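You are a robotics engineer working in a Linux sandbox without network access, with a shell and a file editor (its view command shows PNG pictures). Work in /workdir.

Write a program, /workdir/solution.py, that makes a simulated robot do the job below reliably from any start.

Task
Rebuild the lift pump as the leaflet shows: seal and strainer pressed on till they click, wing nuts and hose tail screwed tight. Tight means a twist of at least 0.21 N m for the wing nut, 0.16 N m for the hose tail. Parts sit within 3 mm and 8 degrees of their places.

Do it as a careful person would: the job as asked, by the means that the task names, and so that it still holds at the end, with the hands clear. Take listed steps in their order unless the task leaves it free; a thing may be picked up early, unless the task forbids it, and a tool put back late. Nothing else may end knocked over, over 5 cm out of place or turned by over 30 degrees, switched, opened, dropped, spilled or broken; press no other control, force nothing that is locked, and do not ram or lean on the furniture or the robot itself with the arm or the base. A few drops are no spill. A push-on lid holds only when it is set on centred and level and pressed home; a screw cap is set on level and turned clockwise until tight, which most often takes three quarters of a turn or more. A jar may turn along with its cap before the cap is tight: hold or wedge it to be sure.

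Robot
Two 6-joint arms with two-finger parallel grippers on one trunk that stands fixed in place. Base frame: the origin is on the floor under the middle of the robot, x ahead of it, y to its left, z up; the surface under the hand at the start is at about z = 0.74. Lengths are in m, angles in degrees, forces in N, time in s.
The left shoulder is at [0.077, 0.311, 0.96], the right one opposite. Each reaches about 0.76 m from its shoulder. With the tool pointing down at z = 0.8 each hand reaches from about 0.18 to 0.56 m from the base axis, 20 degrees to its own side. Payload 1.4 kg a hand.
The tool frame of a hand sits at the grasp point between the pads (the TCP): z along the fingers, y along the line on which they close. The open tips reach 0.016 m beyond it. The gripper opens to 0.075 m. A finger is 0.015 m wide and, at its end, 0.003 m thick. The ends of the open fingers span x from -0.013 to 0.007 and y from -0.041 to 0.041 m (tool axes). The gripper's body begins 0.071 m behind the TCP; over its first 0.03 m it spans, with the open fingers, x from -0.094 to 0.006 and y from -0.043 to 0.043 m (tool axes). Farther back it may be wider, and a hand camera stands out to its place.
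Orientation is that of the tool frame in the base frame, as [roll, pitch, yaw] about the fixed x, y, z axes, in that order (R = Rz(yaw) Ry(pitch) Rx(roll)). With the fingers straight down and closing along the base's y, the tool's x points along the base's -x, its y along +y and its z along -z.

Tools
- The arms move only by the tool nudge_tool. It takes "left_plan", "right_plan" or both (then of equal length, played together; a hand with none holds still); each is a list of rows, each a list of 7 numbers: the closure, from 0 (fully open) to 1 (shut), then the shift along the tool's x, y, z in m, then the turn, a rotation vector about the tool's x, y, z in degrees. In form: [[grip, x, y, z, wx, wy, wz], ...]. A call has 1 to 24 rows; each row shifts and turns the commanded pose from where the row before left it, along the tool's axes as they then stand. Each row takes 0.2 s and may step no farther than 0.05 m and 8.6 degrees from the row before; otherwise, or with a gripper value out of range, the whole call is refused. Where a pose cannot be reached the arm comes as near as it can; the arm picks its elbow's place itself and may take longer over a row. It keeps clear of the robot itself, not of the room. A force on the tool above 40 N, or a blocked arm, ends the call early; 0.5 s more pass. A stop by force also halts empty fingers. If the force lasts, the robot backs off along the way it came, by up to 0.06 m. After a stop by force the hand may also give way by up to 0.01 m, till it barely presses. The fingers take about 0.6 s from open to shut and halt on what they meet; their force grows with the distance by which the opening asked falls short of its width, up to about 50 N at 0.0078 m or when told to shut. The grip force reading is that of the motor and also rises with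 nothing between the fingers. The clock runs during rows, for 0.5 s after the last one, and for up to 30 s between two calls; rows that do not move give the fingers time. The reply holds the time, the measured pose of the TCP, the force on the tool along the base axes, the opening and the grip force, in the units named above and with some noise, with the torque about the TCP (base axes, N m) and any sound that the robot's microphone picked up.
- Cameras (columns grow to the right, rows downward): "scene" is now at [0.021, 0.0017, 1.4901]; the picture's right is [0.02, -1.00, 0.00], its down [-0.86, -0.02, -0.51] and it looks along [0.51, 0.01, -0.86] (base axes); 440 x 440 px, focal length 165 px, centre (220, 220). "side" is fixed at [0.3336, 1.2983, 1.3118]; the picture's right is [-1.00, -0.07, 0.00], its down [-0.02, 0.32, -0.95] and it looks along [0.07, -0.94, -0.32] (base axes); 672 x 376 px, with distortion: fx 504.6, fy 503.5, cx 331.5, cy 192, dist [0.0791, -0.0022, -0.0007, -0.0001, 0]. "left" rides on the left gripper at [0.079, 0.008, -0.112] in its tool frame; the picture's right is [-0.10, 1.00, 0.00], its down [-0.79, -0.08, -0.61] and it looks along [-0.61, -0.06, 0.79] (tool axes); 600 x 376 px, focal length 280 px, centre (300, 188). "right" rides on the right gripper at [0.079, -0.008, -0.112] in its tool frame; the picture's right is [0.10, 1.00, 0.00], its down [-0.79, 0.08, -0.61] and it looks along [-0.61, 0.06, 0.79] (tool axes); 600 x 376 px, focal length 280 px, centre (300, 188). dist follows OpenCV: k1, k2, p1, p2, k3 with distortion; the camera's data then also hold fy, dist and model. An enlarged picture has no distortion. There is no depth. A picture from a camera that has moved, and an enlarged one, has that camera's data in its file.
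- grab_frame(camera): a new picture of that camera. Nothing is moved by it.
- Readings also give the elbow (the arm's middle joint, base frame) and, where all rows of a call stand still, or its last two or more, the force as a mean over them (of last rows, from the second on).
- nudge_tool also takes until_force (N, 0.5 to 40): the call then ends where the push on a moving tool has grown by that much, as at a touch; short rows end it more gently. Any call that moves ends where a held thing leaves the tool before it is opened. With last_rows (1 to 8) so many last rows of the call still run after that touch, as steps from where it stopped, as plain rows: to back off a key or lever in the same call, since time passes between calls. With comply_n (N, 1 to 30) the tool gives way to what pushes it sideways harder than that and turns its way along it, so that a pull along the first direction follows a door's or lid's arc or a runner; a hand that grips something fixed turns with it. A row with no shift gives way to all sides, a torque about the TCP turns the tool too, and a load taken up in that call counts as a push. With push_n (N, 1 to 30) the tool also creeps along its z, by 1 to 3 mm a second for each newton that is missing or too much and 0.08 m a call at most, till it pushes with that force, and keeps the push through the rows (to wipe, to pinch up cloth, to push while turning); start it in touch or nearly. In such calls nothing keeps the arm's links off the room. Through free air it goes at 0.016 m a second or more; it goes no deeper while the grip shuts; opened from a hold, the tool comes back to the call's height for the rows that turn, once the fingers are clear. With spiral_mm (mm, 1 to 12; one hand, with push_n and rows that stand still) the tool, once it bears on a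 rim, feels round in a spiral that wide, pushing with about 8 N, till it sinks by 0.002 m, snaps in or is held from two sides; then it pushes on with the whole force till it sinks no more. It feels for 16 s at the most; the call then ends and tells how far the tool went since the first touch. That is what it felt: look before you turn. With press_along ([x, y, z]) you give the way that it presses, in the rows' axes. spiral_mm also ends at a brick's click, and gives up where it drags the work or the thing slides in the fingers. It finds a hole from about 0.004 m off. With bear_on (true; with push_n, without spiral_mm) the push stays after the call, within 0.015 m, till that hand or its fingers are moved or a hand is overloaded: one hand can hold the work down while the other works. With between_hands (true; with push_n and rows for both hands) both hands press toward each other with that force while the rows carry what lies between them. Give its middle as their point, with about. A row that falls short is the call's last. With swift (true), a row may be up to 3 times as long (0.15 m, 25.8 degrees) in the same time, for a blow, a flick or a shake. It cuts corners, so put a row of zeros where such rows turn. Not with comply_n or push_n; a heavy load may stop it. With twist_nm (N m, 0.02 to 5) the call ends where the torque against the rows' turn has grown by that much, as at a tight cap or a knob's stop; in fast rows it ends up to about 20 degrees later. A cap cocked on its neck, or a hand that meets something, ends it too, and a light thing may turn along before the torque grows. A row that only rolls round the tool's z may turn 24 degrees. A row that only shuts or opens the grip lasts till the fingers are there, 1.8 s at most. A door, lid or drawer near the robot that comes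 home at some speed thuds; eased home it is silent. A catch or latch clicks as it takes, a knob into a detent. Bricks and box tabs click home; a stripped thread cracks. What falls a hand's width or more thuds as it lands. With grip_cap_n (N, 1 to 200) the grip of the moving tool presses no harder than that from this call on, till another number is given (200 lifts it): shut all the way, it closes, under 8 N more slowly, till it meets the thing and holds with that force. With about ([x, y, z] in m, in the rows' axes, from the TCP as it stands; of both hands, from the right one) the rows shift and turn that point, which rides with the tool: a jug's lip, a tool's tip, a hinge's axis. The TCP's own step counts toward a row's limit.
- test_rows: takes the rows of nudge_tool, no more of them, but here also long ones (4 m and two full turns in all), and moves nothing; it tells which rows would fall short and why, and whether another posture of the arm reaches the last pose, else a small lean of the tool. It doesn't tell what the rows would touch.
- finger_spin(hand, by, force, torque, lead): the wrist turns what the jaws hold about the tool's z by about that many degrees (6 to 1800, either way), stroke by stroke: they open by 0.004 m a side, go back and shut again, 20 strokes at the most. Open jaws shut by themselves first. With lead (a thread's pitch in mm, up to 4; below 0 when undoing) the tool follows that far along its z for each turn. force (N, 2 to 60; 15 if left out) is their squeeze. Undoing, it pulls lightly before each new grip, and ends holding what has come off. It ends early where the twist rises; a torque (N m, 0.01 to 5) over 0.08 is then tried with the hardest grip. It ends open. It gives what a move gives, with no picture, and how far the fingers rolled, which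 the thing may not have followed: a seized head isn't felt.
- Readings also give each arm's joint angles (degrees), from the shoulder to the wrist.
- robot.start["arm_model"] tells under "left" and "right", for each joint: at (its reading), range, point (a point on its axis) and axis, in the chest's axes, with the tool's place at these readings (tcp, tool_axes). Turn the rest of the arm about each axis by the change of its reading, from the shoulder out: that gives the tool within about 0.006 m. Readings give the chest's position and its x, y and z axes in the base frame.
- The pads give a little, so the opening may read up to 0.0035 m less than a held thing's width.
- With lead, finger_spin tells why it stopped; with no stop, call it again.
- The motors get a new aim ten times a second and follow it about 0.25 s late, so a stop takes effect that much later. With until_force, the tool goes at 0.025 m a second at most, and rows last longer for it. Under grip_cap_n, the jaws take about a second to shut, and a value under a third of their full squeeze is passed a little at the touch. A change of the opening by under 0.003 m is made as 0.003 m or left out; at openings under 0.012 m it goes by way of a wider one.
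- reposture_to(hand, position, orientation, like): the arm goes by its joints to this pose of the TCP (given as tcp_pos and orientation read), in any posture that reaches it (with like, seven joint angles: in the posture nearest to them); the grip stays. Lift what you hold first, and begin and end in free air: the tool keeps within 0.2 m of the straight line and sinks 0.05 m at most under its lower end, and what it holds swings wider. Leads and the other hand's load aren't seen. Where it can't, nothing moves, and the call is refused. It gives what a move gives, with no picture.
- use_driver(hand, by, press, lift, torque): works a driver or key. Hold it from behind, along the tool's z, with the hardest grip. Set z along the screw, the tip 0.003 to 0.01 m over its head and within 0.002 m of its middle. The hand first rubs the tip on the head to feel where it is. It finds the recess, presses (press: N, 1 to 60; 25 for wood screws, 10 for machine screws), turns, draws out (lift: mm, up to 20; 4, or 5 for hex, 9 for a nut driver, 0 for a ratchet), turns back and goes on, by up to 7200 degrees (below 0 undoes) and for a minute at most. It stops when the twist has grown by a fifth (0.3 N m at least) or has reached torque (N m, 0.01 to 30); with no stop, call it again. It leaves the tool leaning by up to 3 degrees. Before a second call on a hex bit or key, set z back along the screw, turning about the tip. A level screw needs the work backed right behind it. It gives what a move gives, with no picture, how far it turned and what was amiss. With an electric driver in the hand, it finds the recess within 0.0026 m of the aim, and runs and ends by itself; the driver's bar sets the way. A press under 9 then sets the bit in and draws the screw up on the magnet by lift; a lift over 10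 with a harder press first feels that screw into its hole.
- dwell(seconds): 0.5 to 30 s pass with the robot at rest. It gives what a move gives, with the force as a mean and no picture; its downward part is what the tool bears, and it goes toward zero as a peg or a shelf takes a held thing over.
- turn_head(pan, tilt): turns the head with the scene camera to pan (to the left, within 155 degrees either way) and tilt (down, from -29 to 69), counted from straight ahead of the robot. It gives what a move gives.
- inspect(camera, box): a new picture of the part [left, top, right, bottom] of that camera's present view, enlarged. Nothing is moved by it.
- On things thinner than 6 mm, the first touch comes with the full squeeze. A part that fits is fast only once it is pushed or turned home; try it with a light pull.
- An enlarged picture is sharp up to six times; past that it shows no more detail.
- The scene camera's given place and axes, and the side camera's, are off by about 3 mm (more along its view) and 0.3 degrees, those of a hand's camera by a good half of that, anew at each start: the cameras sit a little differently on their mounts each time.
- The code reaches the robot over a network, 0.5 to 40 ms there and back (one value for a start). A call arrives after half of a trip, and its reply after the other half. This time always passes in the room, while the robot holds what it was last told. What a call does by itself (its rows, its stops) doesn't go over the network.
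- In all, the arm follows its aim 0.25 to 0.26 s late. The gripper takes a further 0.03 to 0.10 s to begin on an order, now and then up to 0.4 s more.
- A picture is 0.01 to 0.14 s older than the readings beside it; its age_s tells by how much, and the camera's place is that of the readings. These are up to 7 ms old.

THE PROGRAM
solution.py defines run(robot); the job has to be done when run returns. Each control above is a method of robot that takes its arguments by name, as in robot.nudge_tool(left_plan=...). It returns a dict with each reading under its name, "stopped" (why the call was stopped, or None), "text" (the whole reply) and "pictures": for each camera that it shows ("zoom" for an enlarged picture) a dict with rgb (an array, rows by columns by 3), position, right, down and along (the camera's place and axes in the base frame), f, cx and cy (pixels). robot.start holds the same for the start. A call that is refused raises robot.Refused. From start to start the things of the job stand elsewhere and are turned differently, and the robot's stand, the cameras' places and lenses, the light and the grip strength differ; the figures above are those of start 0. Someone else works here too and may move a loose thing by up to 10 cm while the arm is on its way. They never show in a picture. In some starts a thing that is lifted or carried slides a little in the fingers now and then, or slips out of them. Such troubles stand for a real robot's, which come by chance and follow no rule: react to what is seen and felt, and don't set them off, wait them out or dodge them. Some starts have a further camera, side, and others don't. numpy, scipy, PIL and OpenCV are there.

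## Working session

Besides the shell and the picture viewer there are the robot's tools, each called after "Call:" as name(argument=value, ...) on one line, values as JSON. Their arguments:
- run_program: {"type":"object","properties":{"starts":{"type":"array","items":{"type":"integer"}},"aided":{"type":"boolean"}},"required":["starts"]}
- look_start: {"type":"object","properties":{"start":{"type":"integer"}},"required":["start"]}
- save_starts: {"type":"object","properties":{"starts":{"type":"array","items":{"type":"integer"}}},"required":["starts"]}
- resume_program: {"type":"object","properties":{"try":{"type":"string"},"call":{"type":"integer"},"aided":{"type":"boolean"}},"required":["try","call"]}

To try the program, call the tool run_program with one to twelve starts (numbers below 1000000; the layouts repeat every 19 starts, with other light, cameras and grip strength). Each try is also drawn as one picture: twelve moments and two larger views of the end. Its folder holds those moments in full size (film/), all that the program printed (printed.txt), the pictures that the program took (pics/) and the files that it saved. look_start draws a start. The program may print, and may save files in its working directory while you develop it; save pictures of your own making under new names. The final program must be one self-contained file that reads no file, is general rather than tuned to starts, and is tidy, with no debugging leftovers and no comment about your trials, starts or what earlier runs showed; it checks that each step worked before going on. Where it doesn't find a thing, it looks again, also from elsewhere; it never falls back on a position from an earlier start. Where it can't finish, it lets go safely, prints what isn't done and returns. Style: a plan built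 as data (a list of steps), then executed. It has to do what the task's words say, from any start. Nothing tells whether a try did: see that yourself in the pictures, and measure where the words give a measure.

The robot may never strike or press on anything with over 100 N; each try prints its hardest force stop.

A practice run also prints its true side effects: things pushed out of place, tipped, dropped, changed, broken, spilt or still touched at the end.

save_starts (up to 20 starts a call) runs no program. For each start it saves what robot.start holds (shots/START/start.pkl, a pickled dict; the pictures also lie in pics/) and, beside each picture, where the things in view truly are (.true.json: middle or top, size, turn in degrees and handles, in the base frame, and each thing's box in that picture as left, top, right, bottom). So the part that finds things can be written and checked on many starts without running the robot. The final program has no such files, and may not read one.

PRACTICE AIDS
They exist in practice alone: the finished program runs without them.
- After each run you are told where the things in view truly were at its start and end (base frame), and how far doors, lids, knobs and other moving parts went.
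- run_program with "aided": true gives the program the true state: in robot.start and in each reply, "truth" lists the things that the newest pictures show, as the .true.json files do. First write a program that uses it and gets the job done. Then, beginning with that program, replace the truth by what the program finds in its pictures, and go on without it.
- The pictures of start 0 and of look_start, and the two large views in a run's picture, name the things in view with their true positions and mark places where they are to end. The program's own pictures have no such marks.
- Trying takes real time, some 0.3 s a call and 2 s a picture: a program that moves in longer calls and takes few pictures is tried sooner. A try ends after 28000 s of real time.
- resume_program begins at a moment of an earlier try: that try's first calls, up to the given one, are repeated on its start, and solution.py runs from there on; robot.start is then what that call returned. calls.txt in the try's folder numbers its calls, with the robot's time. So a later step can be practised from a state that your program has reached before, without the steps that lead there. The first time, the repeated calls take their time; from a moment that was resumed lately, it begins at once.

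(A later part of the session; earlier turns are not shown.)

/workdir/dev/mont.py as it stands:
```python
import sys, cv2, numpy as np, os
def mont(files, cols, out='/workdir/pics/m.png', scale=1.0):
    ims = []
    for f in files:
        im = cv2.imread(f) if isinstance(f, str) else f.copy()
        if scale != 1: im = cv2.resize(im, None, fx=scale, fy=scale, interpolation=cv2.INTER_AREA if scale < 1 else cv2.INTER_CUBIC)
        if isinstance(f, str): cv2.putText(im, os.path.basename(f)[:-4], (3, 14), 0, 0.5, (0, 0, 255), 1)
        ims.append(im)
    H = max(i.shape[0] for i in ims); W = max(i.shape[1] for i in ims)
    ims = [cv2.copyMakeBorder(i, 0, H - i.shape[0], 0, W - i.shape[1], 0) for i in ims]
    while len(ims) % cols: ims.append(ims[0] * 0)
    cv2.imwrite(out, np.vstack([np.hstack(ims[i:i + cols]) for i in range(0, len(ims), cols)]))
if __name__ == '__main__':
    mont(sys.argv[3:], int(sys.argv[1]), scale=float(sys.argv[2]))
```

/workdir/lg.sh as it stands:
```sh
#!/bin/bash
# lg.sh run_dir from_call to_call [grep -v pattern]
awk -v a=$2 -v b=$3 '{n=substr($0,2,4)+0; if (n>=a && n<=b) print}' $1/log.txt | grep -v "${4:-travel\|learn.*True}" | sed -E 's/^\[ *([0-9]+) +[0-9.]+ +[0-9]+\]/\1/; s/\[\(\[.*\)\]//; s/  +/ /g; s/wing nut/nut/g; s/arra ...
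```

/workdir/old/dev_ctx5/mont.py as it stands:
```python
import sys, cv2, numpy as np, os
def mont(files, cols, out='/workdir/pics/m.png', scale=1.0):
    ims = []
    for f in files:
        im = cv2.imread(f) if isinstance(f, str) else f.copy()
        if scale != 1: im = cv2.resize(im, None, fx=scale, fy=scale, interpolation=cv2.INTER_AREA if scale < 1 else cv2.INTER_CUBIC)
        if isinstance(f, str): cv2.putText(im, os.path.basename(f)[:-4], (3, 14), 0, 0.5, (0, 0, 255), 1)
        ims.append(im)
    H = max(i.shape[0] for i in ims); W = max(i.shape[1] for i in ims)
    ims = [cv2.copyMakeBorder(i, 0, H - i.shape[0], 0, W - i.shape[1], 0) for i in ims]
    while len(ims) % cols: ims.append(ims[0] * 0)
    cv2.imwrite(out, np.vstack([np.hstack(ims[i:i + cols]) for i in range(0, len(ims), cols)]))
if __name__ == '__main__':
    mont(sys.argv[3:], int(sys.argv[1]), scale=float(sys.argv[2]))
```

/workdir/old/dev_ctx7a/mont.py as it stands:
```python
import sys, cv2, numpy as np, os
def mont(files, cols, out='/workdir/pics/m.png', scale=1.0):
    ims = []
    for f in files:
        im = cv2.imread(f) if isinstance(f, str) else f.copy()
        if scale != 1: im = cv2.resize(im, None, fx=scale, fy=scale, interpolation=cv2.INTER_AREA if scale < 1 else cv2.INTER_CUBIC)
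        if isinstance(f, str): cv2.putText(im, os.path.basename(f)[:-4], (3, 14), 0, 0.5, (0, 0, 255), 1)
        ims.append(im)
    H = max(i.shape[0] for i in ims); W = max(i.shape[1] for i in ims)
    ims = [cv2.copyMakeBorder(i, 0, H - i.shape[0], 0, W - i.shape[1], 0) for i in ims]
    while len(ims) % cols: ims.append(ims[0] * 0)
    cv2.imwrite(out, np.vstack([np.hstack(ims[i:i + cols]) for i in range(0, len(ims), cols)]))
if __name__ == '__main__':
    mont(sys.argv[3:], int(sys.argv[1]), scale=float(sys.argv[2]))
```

```bash
cd /workdir; W=150 ./lg.sh runs/029_start52 306 512 'travel\|learn.*True\|<nudge\|lag 0\.\|lag -\|choose\|TAKE\|LOCATE\|tighten False' | sed -E 's/moved \[[^]]*\]//' | cut -c1-125 | head -90
```

```text
306 on seat nut True 0.39 [0.38 0.26 0.58 1.49 0.2 9.62] .4] yaw -82 tilt 14 side 2 o059
306 STEP 5 nut again 0
310 sight True nut mid [ 399.4 -356.6 747. ] tilt 91 yaw -176  ['0.20/0.76/0.54', '0.37/0.75/0.68'] o060
313 sight True nut mid [ 399.6 -356.1 747.2] tilt 90 yaw -176  ['0.35/0.80/0.66'] o061
316 sight True nut mid [ 399.4 -356.6 746.1] tilt 91 yaw -176  ['0.32/0.81/0.64'] o062
318 grip right 0.0 -> 28.4
320 held True nut 0.32 [ 0.01 -0.02 0.27 4.6 1.34 1.15] open 28.4 world nut mid [ 399.4 -356.9 784.9] tilt 91 yaw 5 o063
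320 SET DOWN
328 set down nut mid [400. 0. 763.5] tilt 0 yaw -52
333 sight True nut mid [397.5 -2. 763.5] tilt 1 yaw 127  ['0.35/0.37/0.37', '0.35/0.37/0.37'] o064
336 sight True nut mid [397.9 -1.2 763.6] tilt 0 yaw 127  ['0.35/0.27/0.33'] o065
339 sight True nut mid [397.3 -1.5 764. ] tilt 1 yaw 124  ['0.49/0.19/0.40'] o066
340 grip right 0.0 -> 28.4
342 held True nut 0.45 [-0.19 0.06 0.05 1.4 -0.82 2.28] open 28.4 world nut mid [395.3 -1.3 802.2] tilt 1 yaw -55 o067
342 PUT ON
345 held True nut 0.42 [-0.1 0.03 0.27 0.38 0.23 0.59] open 28.4 world nut mid [534.2 -6.4 870.8] tilt 0 yaw -16 o068
348 held True nut 0.41 [-0.12 0.03 0.21 -0.68 -0.22 -1.33] open 28.4 world nut mid [534.6 -8.5 855. ] tilt 0 yaw -15 o069
351 settle [-0.25 -0.13 -1.42 0.02 0.32 0.17] tries 3
352 feel_in True [-0.14 0.42 -0.26] calls 1 F [3.3, 0.4, 2.4]
353 started p [534.5 -12. 857.2] yaw 78 tilt 29 side 0 -> p [529.4 -4.4 857.3] yaw -18 tilt 30 side 0 z 83.6
354 !! run Stopped the arm fell short
354 RECOVER
357 SET DOWN
365 set down nut mid [400. -25. 763.5] tilt 0 yaw -49
366 STEP 5 nut again 1
370 on seat nut True 0.34 [ 0.18 -0.27 6.7 0.16 -0.46 72.04] 0.7] yaw 31 tilt 30 side 0 o070
370 SCREW
375 on seat nut True 0.29 [ 0.15 0.12 6.68 -0.64 -0.07 69.18] 8. ] yaw 97 tilt 40 side 1 o071
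379 on seat nut True 0.33 [ 0.22 0.23 6.38 0.14 1.17 136.63] .5] yaw 97 tilt 40 side -0 o072
380 !! run Stopped stopped in row 4 (right hand): the held thing left the tool; the commanded pose is now the measured one
380 RECOVER
384 STEP 5 nut again 2
388 on seat nut True 0.31 [ 0.09 -0.04 6.38 0.79 -0.71 58.25] 9.3] yaw 31 tilt 30 side 0 o073
388 SCREW
393 on seat nut True 0.29 [ 0.12 0.08 6.4 0.92 -0.58 59.19] 8.1] yaw 92 tilt 35 side 0 o074
397 on seat nut True 0.34 [ 0.21 0.11 6.26 -0.02 0.99 137.23] 9.4] yaw 92 tilt 35 side 0 o075
401 on seat nut True 0.29 [-1.07 -0.06 4.53 0.73 -0.24 49.53] 7.1] yaw 92 tilt 35 side 0 o076
405 on seat nut True 0.34 [ 0.59 0.15 4.66 0.55 1.57 140.2 ] .1] yaw 92 tilt 35 side -0 o077
409 on seat nut True 0.34 [ 0.04 0.06 5.25 1.35 0.29 49.63] .7] yaw 92 tilt 35 side -0 o078
413 on seat nut True 0.34 [ 0.22 0.15 4.83 0.32 0.8 139.95] .9] yaw 92 tilt 35 side -0 o079
417 on seat nut True 0.30 [-0.08 0.14 4.24 0.41 0.45 49.99] .3] yaw 92 tilt 35 side -0 o080
421 on seat nut True 0.35 [ 0.23 0.08 4.31 0.43 0.75 139.59] .5] yaw 92 tilt 35 side -0 o081
425 on seat nut True 0.33 [ 0.06 -0.01 4.36 1.23 0.29 49.49] .8] yaw 92 tilt 35 side -0 o082
429 on seat nut True 0.35 [ 0.23 0.08 3.81 0.17 0.94 139.03] 4.6] yaw 92 tilt 35 side 0 o083
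433 on seat nut True 0.31 [ 0.19 0.06 3.7 0.3 0.16 50.85] . ] yaw 92 tilt 35 side -0 o084
437 on seat nut True 0.35 [ 0.09 0.06 3.23 0.42 1.02 139.16] 4.4] yaw 92 tilt 35 side 0 o085
441 on seat nut True 0.33 [ 0.1 0.1 2.64 0.4 0.39 49.84] .4] yaw 92 tilt 35 side -0 o086
446 on seat nut True 0.37 [ 0.43 0.06 2.66 1.03 -1.09 153.01] . ] yaw 92 tilt 35 side -0 o087
451 on seat nut True 0.31 [ 0.21 0.18 2.52 0.02 0.36 61.4 ] .4] yaw 92 tilt 35 side -0 o088
456 on seat nut True 0.40 [ 0.12 0.06 2.23 0.13 1.43 154.15] 1.9] yaw 92 tilt 35 side 0 o089
461 on seat nut True 0.34 [ 0.18 0.05 1.7 -0.14 -0.12 61.98] 0.9] yaw 91 tilt 35 side 0 o090
466 on seat nut True 0.39 [ 0.14 0.08 1.78 0.14 1.39 152.11] .4] yaw 92 tilt 35 side -0 o091
471 on seat nut True 0.32 [ 0.33 0. 1.63 1.46 -0.59 62.71] .6] yaw 92 tilt 35 side -0 o092
476 on seat nut True 0.37 [ 0.2 -0. 1.48 1.41 -0.19 154.38] 3.2] yaw 92 tilt 35 side 0 o093
481 on seat nut True 0.34 [ 0.44 -0.02 1.28 1.43 -0.69 59.49] .5] yaw 92 tilt 35 side -0 o094
486 on seat nut True 0.37 [ 0.19 0.06 1.12 0.82 -1.36 151.94] .5] yaw 92 tilt 35 side -0 o095
488 !! run Stopped stopped in row 10 (right hand): the torque grew by the amount asked; the commanded pose is now the measure
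489 lag 1.60 twist 0.25 open 28.4 wring 0.13
490 lag 2.30 twist 0.18 open 28.4 wring 0.26
491 lag 2.14 twist 0.17 open 28.4 wring 0.24
497 on seat nut True 0.31 [ 0.12 -0. 0.92 1.18 -0.15 58.51] .4] yaw 92 tilt 35 side -0 o096
499 !! run Stopped stopped in row 4 (right hand): the torque grew by the amount asked; the commanded pose is now the measured
500 lag 1.55 twist 0.21 open 12.0 wring 0.12
501 lag 2.29 twist 0.36 open 12.0 wring 0.28
502 lag 2.34 twist 0.35 open 12.0 wring 0.29
503 lag 2.42 twist 0.54 open 12.0 wring 0.30
504 lag 2.94 twist 0.47 open 12.0 wring 0.41
507 tighten True
511 on seat nut True 0.28 [-0.06 0.08 0.92 -0.99 1.86 42.91] .7] yaw 23 tilt 35 side -0 o097
511 STEP 6 nut again 0
```

```bash
cd /workdir; W=150 ./lg.sh runs/029_start52 528 692 'travel\|learn.*True\|<nudge\|lag 0\.\|lag -\|choose\|TAKE\|LOCATE\|tighten False' | sed -E 's/moved \[[^]]*\]//; s/on seat nut//; s/\] .* yaw/] yaw/' | cut -c1-110 | awk 'NR<22 || NR>34'; echo; W=200 ./lg.sh runs/029_start52 763 775 | cut -c1-170
```

```text
530 sight True nut mid [ 404.5 -266.7 760.9] yaw 109  ['0.46/0.68/0.68', '0.46/0.68/0.69'] o100
533 sight True nut mid [ 404.4 -266.9 760.8] yaw 109  ['0.30/0.64/0.53'] o101
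536 sight True nut mid [ 404.8 -267. 760.7] yaw 109  ['0.42/0.60/0.62'] o102
538 grip right 0.0 -> 27.6
540 held True nut 0.38 [-0.89 0.19 1.28 -1.61 -1.49 -0.41] yaw 109 o103
540 SET DOWN
541 !! run Stopped stopped in row 17 (right hand): the held thing left the tool; the commanded pose is now the
541 RECOVER
545 STEP 6 nut again 1
549  False 0.19 [ 0.21 -0.42 -6.12 2.78 1.77 -1.82] yaw 36 tilt 20 side 0 [] o104
559 SURVEY board [497.55 -27.45 754. ] -0.0 o105
559 strainer mid [600.7 45.6 765.7] yaw -5
559 hose tail mid [428.7 305.9 757.8] yaw 4
559 poppet mid [607.4 203.9 773. ] yaw -22
559 nut mid [392.2 -22.4 760.9] yaw 23
559 runners-up [('strainer', ([356., 97., 764.])), ('nut', ([ 594., -305., 760.]))]
563 sight True nut mid [391.9 -23.1 761.2] yaw 24  ['0.37/0.75/0.57', '0.37/0.71/0.62'] o106
566 sight True nut mid [393.1 -22.4 761.1] yaw 22  ['0.31/0.67/0.55'] o107
570 sight True nut mid [391.8 -21.7 760.6] yaw 24  ['0.34/0.42/0.40'] o108
573 sight True nut mid [391. -20. 760.4] yaw 25  ['0.35/0.25/0.32'] o109
575 grip right 0.0 -> 12.0
613 started p [462.5 -9.5 856.5] yaw -54 tilt 19 side -1 z 81.5
617  True 0.35 [ 0.05 0.06 5.84 0.81 0.58 36.05] yaw -54 tilt 20 side -1 o117
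617 SCREW
623  True 0.47 [-0.11 -0.32 6.4 -0.17 -0.41 35.7 ] yaw 146 tilt 10 side -0 o118
627  True 0.41 [-0.21 -0.01 5.7 -0.09 0.07 1.76] yaw 146 tilt 10 side -0 o119
631  True 0.36 [-0.28 -0.06 5.13 0.54 -0.23 -2.56] yaw 146 tilt 10 side 0 o120
635  True 0.37 [-0.28 -0.28 4.95 -0.12 -0.14 1.54] yaw 146 tilt 10 side -0 o121
639  True 0.40 [-0.04 0.07 4.25 -0.26 0.14 -0.24] yaw 146 tilt 10 side -0 o122
640 !! run Stopped stopped in row 11 (right hand): the held thing left the tool; the commanded pose is now the
640 RECOVER
645 STEP 6 nut again 2
649  True 0.41 [ 0.06 -0.05 4.18 -0.47 0.34 168.44] yaw 36 tilt 20 side 0 o123
649 SCREW
654  True 0.37 [ -0.13 -0.01 3.92 1.92 0.59 168.04] yaw 146 tilt 10 side 0 o124
658  True 0.38 [-0.11 -0.06 3.71 -0.05 0.14 1.88] yaw 146 tilt 10 side -0 o125
662  True 0.37 [-0.25 -0.08 3.2 -0.03 0.85 -1.97] yaw 146 tilt 10 side 0 o126
666  True 0.41 [-0.2 -0.23 2.49 -0.28 0.04 9.72] yaw 146 tilt 10 side -0 o127
671  True 0.44 [ 0.2 0.25 2.87 -0.49 0.25 10.64] yaw 146 tilt 10 side 0 o128
673 !! run Stopped stopped in row 4 (right hand): the torque grew by the amount asked; the commanded pose is n
674 lag 1.20 twist 0.10 open 28.4 wring 0.04
675 lag 2.41 twist 0.25 open 28.4 wring 0.25
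676 lag 1.15 twist 0.07 open 28.4 wring 0.03
678 lag 1.06 twist 0.09 open 28.4 wring 0.01
681 lag 1.09 twist 0.11 open 28.4 wring 0.02
682 lag 1.59 twist 0.26 open 28.4 wring 0.11
683 lag 2.14 twist 0.24 open 28.4 wring 0.20
684 lag 2.95 twist 0.34 open 28.4 wring 0.35
687 tighten True
691  True 0.42 [ -0.23 0.22 2.18 -0.13 0.27 137.13] yaw 46 tilt 11 side 1 o129
691 STEP 7 strainer again 0

763 on seat poppet True 0.73 [-0.01 0.04 0.61 -0.38 -0.44 -0.01] .6] yaw -33 tilt 30 side 0 o144
763 STEP 9 hose tail again 0
763 LOCATE hose tail
767 sight True hose tail mid [428.9 306. 757.8] tilt 0 yaw -6 moved [ 0.15 0.14 0.06 0.09 0.07 -10.27] ['0.43/0.86/0.83', '0.16/0.62/0.63'] o145
767 choose ('left', 'p [422.9 306.6 770.5] yaw -6 tilt 30 side 0', 'w 16/32', ([-3.5, 0. , 6. ]), 'direct', '', 'c1 0.3s')
770 sight True hose tail mid [427.8 306.6 758.1] tilt 0 yaw 1 moved [-1.12 0.65 0.26 0.11 -0.04 6.82] ['0.36/0.61/0.66'] o146
770 choose ('left', 'p [421.7 306.5 770.8] yaw 1 tilt 30 side 0', 'w 16/32', ([-3.5, 0. , 6. ]), 'direct', '', 'c2 0.1s')
770 TAKE hose tail mid [427.8 306.6 758.1] tilt 0 yaw 1
773 sight True hose tail mid [428.5 306.4 758.7] tilt 0 yaw 5 moved [ 0.8 -0.29 0.6 -0.19 -0.23 4.49] ['0.44/0.67/0.77'] o147
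775 grip left 0.0 -> 0.0
775 !! take Trouble the fingers missed the hose tail
775 RECOVER
```

```bash
cd /workdir; W=200 ./lg.sh runs/029_start54 309 345 | cut -c1-185; echo ...; W=200 ./lg.sh runs/029_start54 558 680 | grep -v "runners\|^[0-9]* \(strainer\|hose\|poppet\)" | cut -c1-185 | head -50;  echo ...; W=200 ./lg.sh runs/029_start54 989 1006 | cut -c1-185
```

```text
309 on seat nut True 0.40 [ 0. 0.72 -0.99 -1.16 1.02 14.94] ] yaw -168 tilt 17 side -0 o056
309 STEP 5 nut again 0
309 LOCATE nut
314 sight True nut mid [232.8 -59.7 760.5] tilt 92 yaw -76 moved [ -1.11 3.08 -0. -18.12 -4.07 2.05] ['0.64/0.76/0.87', '0.64/0.76/0.87'] o057
314 choose ('left', 'p [230.9 -60.7 771.5] yaw -36 tilt 10 side -0', 'w 27/43', ([ 1, 0, 11]), 'detour', 'rough', 'c32 1.1s')
317 sight True nut mid [233.1 -60.3 760.7] tilt 90 yaw -77 moved [ 0.39 -0.9 -0.18 0.59 2.52 -1.49] ['0.34/0.66/0.60'] o058
317 choose ('left', 'p [231.2 -61.4 771.7] yaw -36 tilt 10 side -0', 'w 27/43', ([ 1, 0, 11]), 'detour', 'rough', 'c32 1.1s')
317 TAKE nut mid [233.1 -60.3 760.7] tilt 90 yaw -77
320 sight False nut mid [233.1 -60.3 760.7] tilt 90 yaw -77 moved [0. 0. 0. 0. 0. 0.] ['0.00/0.00/-1.00'] o059
322 grip left 0.0 -> 26.0
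324 held True nut 0.43 [-0.23 0.01 -0.93 -0.86 1.86 -1.79] open 26.0 world nut mid [231.9 -60.2 799.2] tilt 89 yaw -75 o060
324 SET DOWN
332 set down nut mid [425. 75. 761.] tilt 90 yaw -52
332 LOCATE nut
336 sight True nut mid [423.1 77. 760.9] tilt 90 yaw -52 moved [-1.92 2.05 -0.06 -0.56 -0.98 0.12] ['0.43/0.70/0.71', '0.38/0.72/0.67'] o061
336 choose ('right', 'p [420.9 75.3 771.5] yaw 36 tilt 20 side -0', 'w 28/44', ([ 1, 0, 11]), 'detour', 'rough', 'c31 1.8s')
340 sight False nut mid [423.1 77. 760.9] tilt 90 yaw -52 moved [0. 0. 0. 0. 0. 0.] ['0.00/0.00/-1.00'] o062
341 sight False nut mid [423.1 77. 760.9] tilt 90 yaw -52 moved [0. 0. 0. 0. 0. 0.] ['0.00/0.00/-1.00', '0.00/0.00/-1.00'] o063
341 !! carry_out Trouble the nut is not where it was
341 RECOVER
344 STEP 5 nut again 1
...
558 on seat nut True 0.42 [ -0.05 -0.02 -0.39 -0.48 0.97 137.58] ] yaw -135 tilt 15 side -1 o107
558 STEP 6 nut again 0
558 LOCATE nut
568 SURVEY board [344.96 20.13 754. ] -0.1 o108
581 sight False nut mid [169.2 32.3 747.1] tilt 89 yaw 98 moved [0. 0. 0. 0. 0. 0.] ['0.76/0.61/0.71', '0.00/0.00/-1.00'] o109
591 sight False nut mid [168.5 33.6 747.1] tilt 89 yaw 99 moved [0. 0. 0. 0. 0. 0.] ['0.50/0.53/0.56', '0.00/0.00/-1.00'] o110
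601 sight False nut mid [168.7 32.3 747.1] tilt 89 yaw 100 moved [0. 0. 0. 0. 0. 0.] ['0.50/0.46/0.50', '0.00/0.00/-1.00'] o111
609 learn right False 0.00 n0 [0. 0. 0. 0. 0. 0.] q3 74 o112
610 sight False nut mid [ 626.4 -247.2 745.3] tilt 116 yaw 126 moved [0. 0. 0. 0. 0. 0.] ['0.68/0.33/0.69', '0.01/0.00/-0.13'] o113
615 sight True nut mid [ 510.6 -114.2 745.7] tilt 121 yaw -97 moved [ 2.64 -47.91 3.55 -50.99 37.47 163.58] ['0.14/0.22/0.08', '0.35/0.27/0.31'] o114
615 choose ('right', 'p [ 503.9 -113.3 756.8] yaw -7 tilt 31 side -0', 'w 29/45', ([ 3, 0, 13]), 'detour', '', 'c34 0.1s')
618 sight False nut mid [ 510.6 -114.2 745.7] tilt 121 yaw -97 moved [0. 0. 0. 0. 0. 0.] ['0.07/0.03/-0.12'] o115
619 sight False nut mid [ 510.6 -114.2 745.7] tilt 121 yaw -97 moved [0. 0. 0. 0. 0. 0.] ['0.07/0.03/-0.12', '0.07/0.05/-0.07'] o116
619 !! carry_out Trouble the nut is not where it was
619 RECOVER
622 STEP 6 nut again 1
625 on seat nut False 0.20 [ -0.26 0.03 -7.44 -1.07 0.47 171.44] 5] yaw -46 tilt 10 side -0 [] o117
625 LOCATE nut
629 sight False nut mid [ 510.6 -114.2 745.7] tilt 121 yaw -97 moved [0. 0. 0. 0. 0. 0.] ['0.27/0.26/0.23', '0.26/0.25/0.21'] o118
639 SURVEY board [344.96 20.13 754. ] -0.1 o119
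651 sight False nut mid [169.1 32.9 747.1] tilt 90 yaw 98 moved [0. 0. 0. 0. 0. 0.] ['0.67/0.60/0.66', '0.00/0.00/-1.00'] o120
661 sight False nut mid [168.3 34.1 746.6] tilt 92 yaw 109 moved [0. 0. 0. 0. 0. 0.] ['0.53/0.50/0.52', '0.00/0.00/-1.00'] o121
671 sight True nut mid [167.9 33.6 746.7] tilt 90 yaw 98 moved [-0.93 4.52 -0.35 -0.34 -1.12 -0.64] ['0.44/0.19/0.32', '0.46/0.20/0.34'] o122
671 choose ('right', 'p [172.1 34.3 755.9] yaw 8 tilt -20 side -1', 'w 29/45', ([-2, 0, 9]), 'detour', '', 'c23 0.1s')
675 sight False nut mid [167.9 33.6 746.7] tilt 90 yaw 98 moved [0. 0. 0. 0. 0. 0.] ['0.00/0.00/-1.00'] o123
676 sight False nut mid [167.9 33.6 746.7] tilt 90 yaw 98 moved [0. 0. 0. 0. 0. 0.] ['0.00/0.00/-1.00', '0.00/0.00/-1.00'] o124
676 !! carry_out Trouble the nut is not where it was
676 RECOVER
680 STEP 6 nut again 2
...
989 STEP 6 nut again 4
992 on seat nut False 0.16 [ 0.73 0.91 -8.83 2.55 2.89 162.32] 6] yaw -46 tilt 10 side -0 [] o170
992 LOCATE nut
1002 SURVEY board [344.96 20.13 754. ] -0.1 o171
1002 strainer mid [487.8 87.8 751.6] tilt 177 yaw -3
1002 hose tail mid [423.7 411.6 757.8] tilt 0 yaw 3
1002 poppet mid [304.5 365.9 759. ] tilt 0 yaw -9
1002 nut mid [482.4 -21.8 749.3] tilt 80 yaw 155
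1002 runners-up [('strainer', ([205., -91., 764.]))]
1005 sight True nut mid [475.6 -16.3 749.1] tilt 4 yaw 72 moved [ -2.11 14.21 -7.98 31.59 -83.68 -74.75] ['0.16/0.51/0.12', '0.34/0.38/0.34'] o172
1005 choose None
1005 !! carry_out Trouble the nut cannot be got at
1005 RECOVER
```

```bash
cd /workdir; python3 dev/mont.py 4 0.7 runs/029_start54/o{059,062,063,109,110,114,122,123,172}_sight*.jpg runs/029_start52/o{129,147}*.jpg runs/029_start38/o030*.jpg; W=200 ./lg.sh runs/029_start54 568 592 xxx | cut -c1-150
```

```text
568 SURVEY board [344.96 20.13 754. ] -0.1 o108
568 strainer mid [511.5 -29.9 751.1] tilt 180 yaw -2
568 hose tail mid [454.1 324.9 771.7] tilt 0 yaw 0
568 poppet mid [304.6 365.9 759. ] tilt 0 yaw -10
568 runners-up [('strainer', ([205., -91., 764.]))]
568 travel right p [ 212.3 -401. 827.8] yaw -34 tilt -20 side 0
571 travel left p [212. 406. 828.] yaw 35 tilt -20 side 0
574 travel right p [ 214.1 -186.1 827.8] yaw 36 tilt -20 side 0
577 travel right p [191.5 31.4 837.4] yaw -3 tilt -10 side 0
580 learn right True 0.62 n346 [ 0.04 0.57 0.25 0.04 -0.04 -0.05] q3 96 
581 sight False nut mid [169.2 32.3 747.1] tilt 89 yaw 98 moved [0. 0. 0. 0. 0. 0.] ['0.76/0.61/0.71', '0.00/0.00/-1.00'] o109
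581 travel left p [218.4 -58. 827.7] yaw -172 tilt 30 side 0
585 travel right p [190.9 32.7 837.3] yaw -3 tilt -10 side 0
590 learn right True 0.61 n343 [-0.34 -0.11 -0.23 -0.05 0.01 -0.05] q3 95 
591 sight False nut mid [168.5 33.6 747.1] tilt 89 yaw 99 moved [0. 0. 0. 0. 0. 0.] ['0.50/0.53/0.56', '0.00/0.00/-1.00'] o110
591 travel right p [203.6 74.3 833.2] yaw -3 tilt -10 side 0
```

View /workdir/pics/m.png

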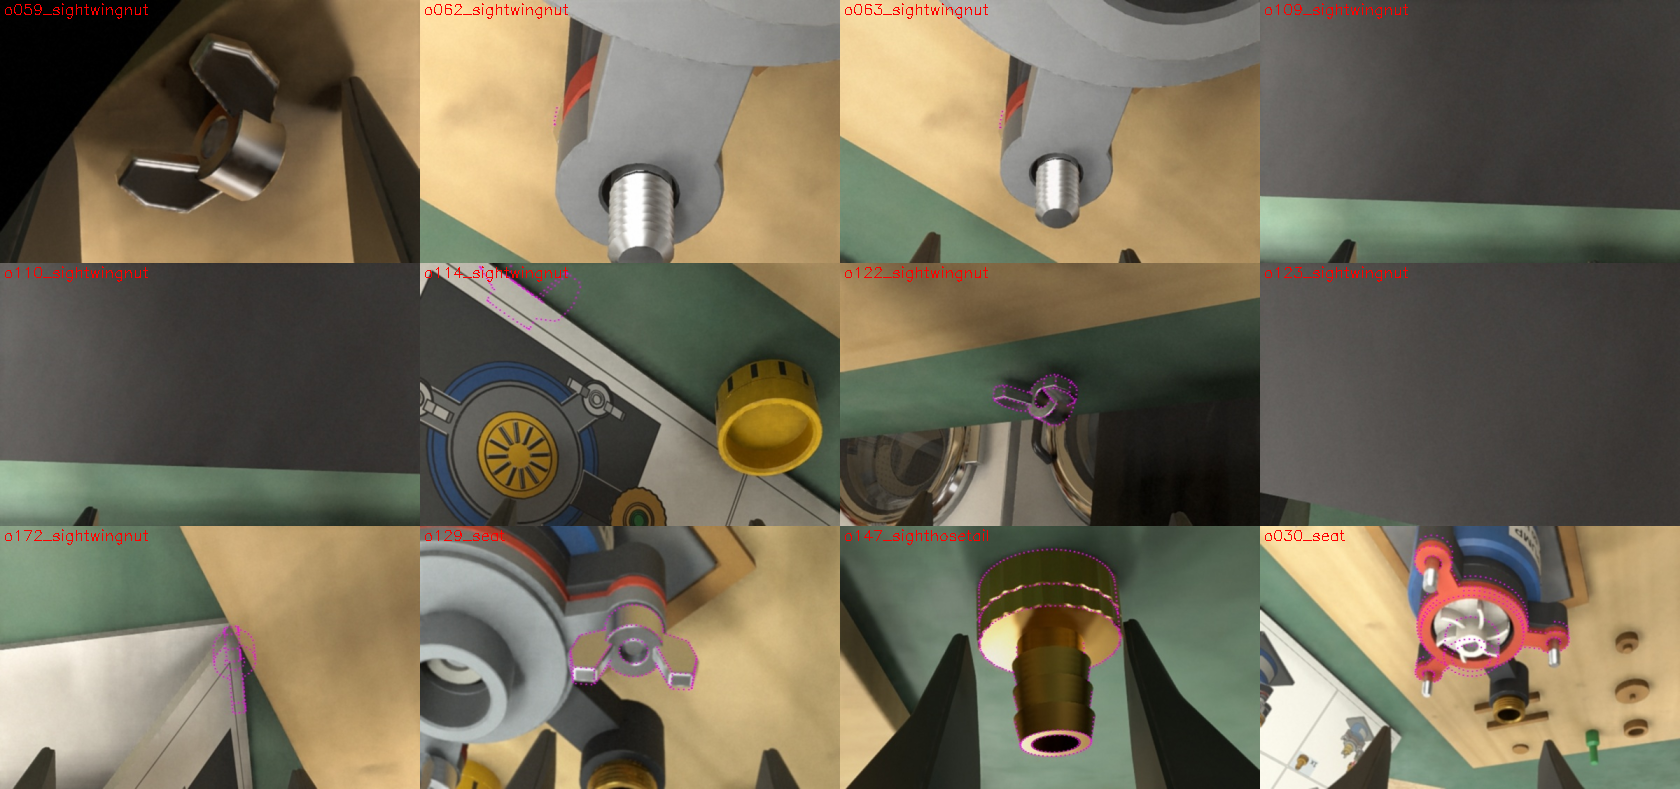

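```bash
cd /workdir; W=190 ./lg.sh runs/029_start52 596 617 xxx | cut -c1-170; python3 dev/mont.py 3 1 runs/029_start52/o{117,122,123,128,129,097}_*.jpg; ls runs/029_start52 | grep -v "^o[0-9]"; grep "on seat wing nut True" runs/029_start{38,54}/log.txt | sed -E 's/.*True//' | awk '{gsub(/[\[\]]/," "); printf "%s ", $4} END {print ""}' | fold -w 200
```

```text
597 grip right 0.0 -> 28.6
599 held True nut 0.41 [-0.82 0.13 -1.17 0.79 -0.44 2.01] open 28.6 world nut mid [394.1 28.9 801. ] tilt 0 yaw -30 o114
599 PUT ON
599 travel right p [462.7 -9.5 880.7] yaw 126 tilt 20 side 0
601 learn right True 0.60 n268 [-0.96 -0.57 -0.13 -0.06 0.08 0.02] q3 45 
602 held True nut 0.36 [-0.17 0.1 0.33 -1.33 -0.33 -2.26] open 28.6 world nut mid [459.1 -5.6 870.8] tilt 1 yaw 37 o115
604 learn right True 0.63 n288 [ 0.31 0.16 -0. -0. -0.03 -0. ] q3 50 
605 held True nut 0.40 [ 0.24 -0.06 -0.39 0.87 0.38 2.5 ] open 28.6 world nut mid [460.5 -5.9 856.3] tilt 0 yaw 33 o116
608 settle [ 0.08 -0.39 2.32 0.05 -0.19 -0.03] tries 3
612 feel_in True [-0.68 1.48 -1.91] calls 4 F [7.9, 4.5, 3.5]
613 started p [462.5 -9.5 856.5] yaw 126 tilt 20 side -0 -> p [457. -2.8 854.5] yaw -54 tilt 19 side -1 z 81.5
616 learn right True 0.54 n504 [-0.65 -0.99 -0.33 -0. 0.05 -0.01] q3 37 
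617 on seat nut True 0.35 [ 0.05 0.06 5.84 0.81 0.58 36.05] 1] yaw -54 tilt 20 side -1 o117
617 SCREW
calls.txt
ck_0_0.pkl
ck_1_0.pkl
ck_2_0.pkl
ck_3_0.pkl
ck_4_0.pkl
ck_5_0.pkl
ck_5_1.pkl
ck_5_2.pkl
ck_6_0.pkl
ck_6_1.pkl
ck_6_2.pkl
ck_7_0.pkl
ck_8_0.pkl
ck_9_0.pkl
ck_9_1.pkl
film
film.png
log.txt
pics
printed.txt
solution.py
6.3 5.68 6.08 6.19 5.71 5.47 5.61 4.69 4.81 4.61 4.22 5.2 3.75 3.66 3.27 3.28 2.63 2.52 2.35 1.16 2.13 1.62 1.27 1.51 1.49 7.12 6.75 6.5 6.73 5.88 5.83 5.45 4.93 5.18 4.02 4.48 3.13 3.97 3.41 3.42 2.6
9 2.78 2.57 2.29 1.5 1.8 1.53 1.26 1. 1.08 6.25 6.41 6.78 5.88 4.82 5.82 3.97 3.51 3.11 2.49 1.48 1.59 0.7 6.15 6.15 5.59 5.05 4.81 4.2 3.12 3.06 2.89 2.27 1.57 0.29 -0.99 6.02 6.36 5.87 5.26 5.13 4.3
 3.96 3.42 3.15 2.37 1.83 2.55 -0.39 
```

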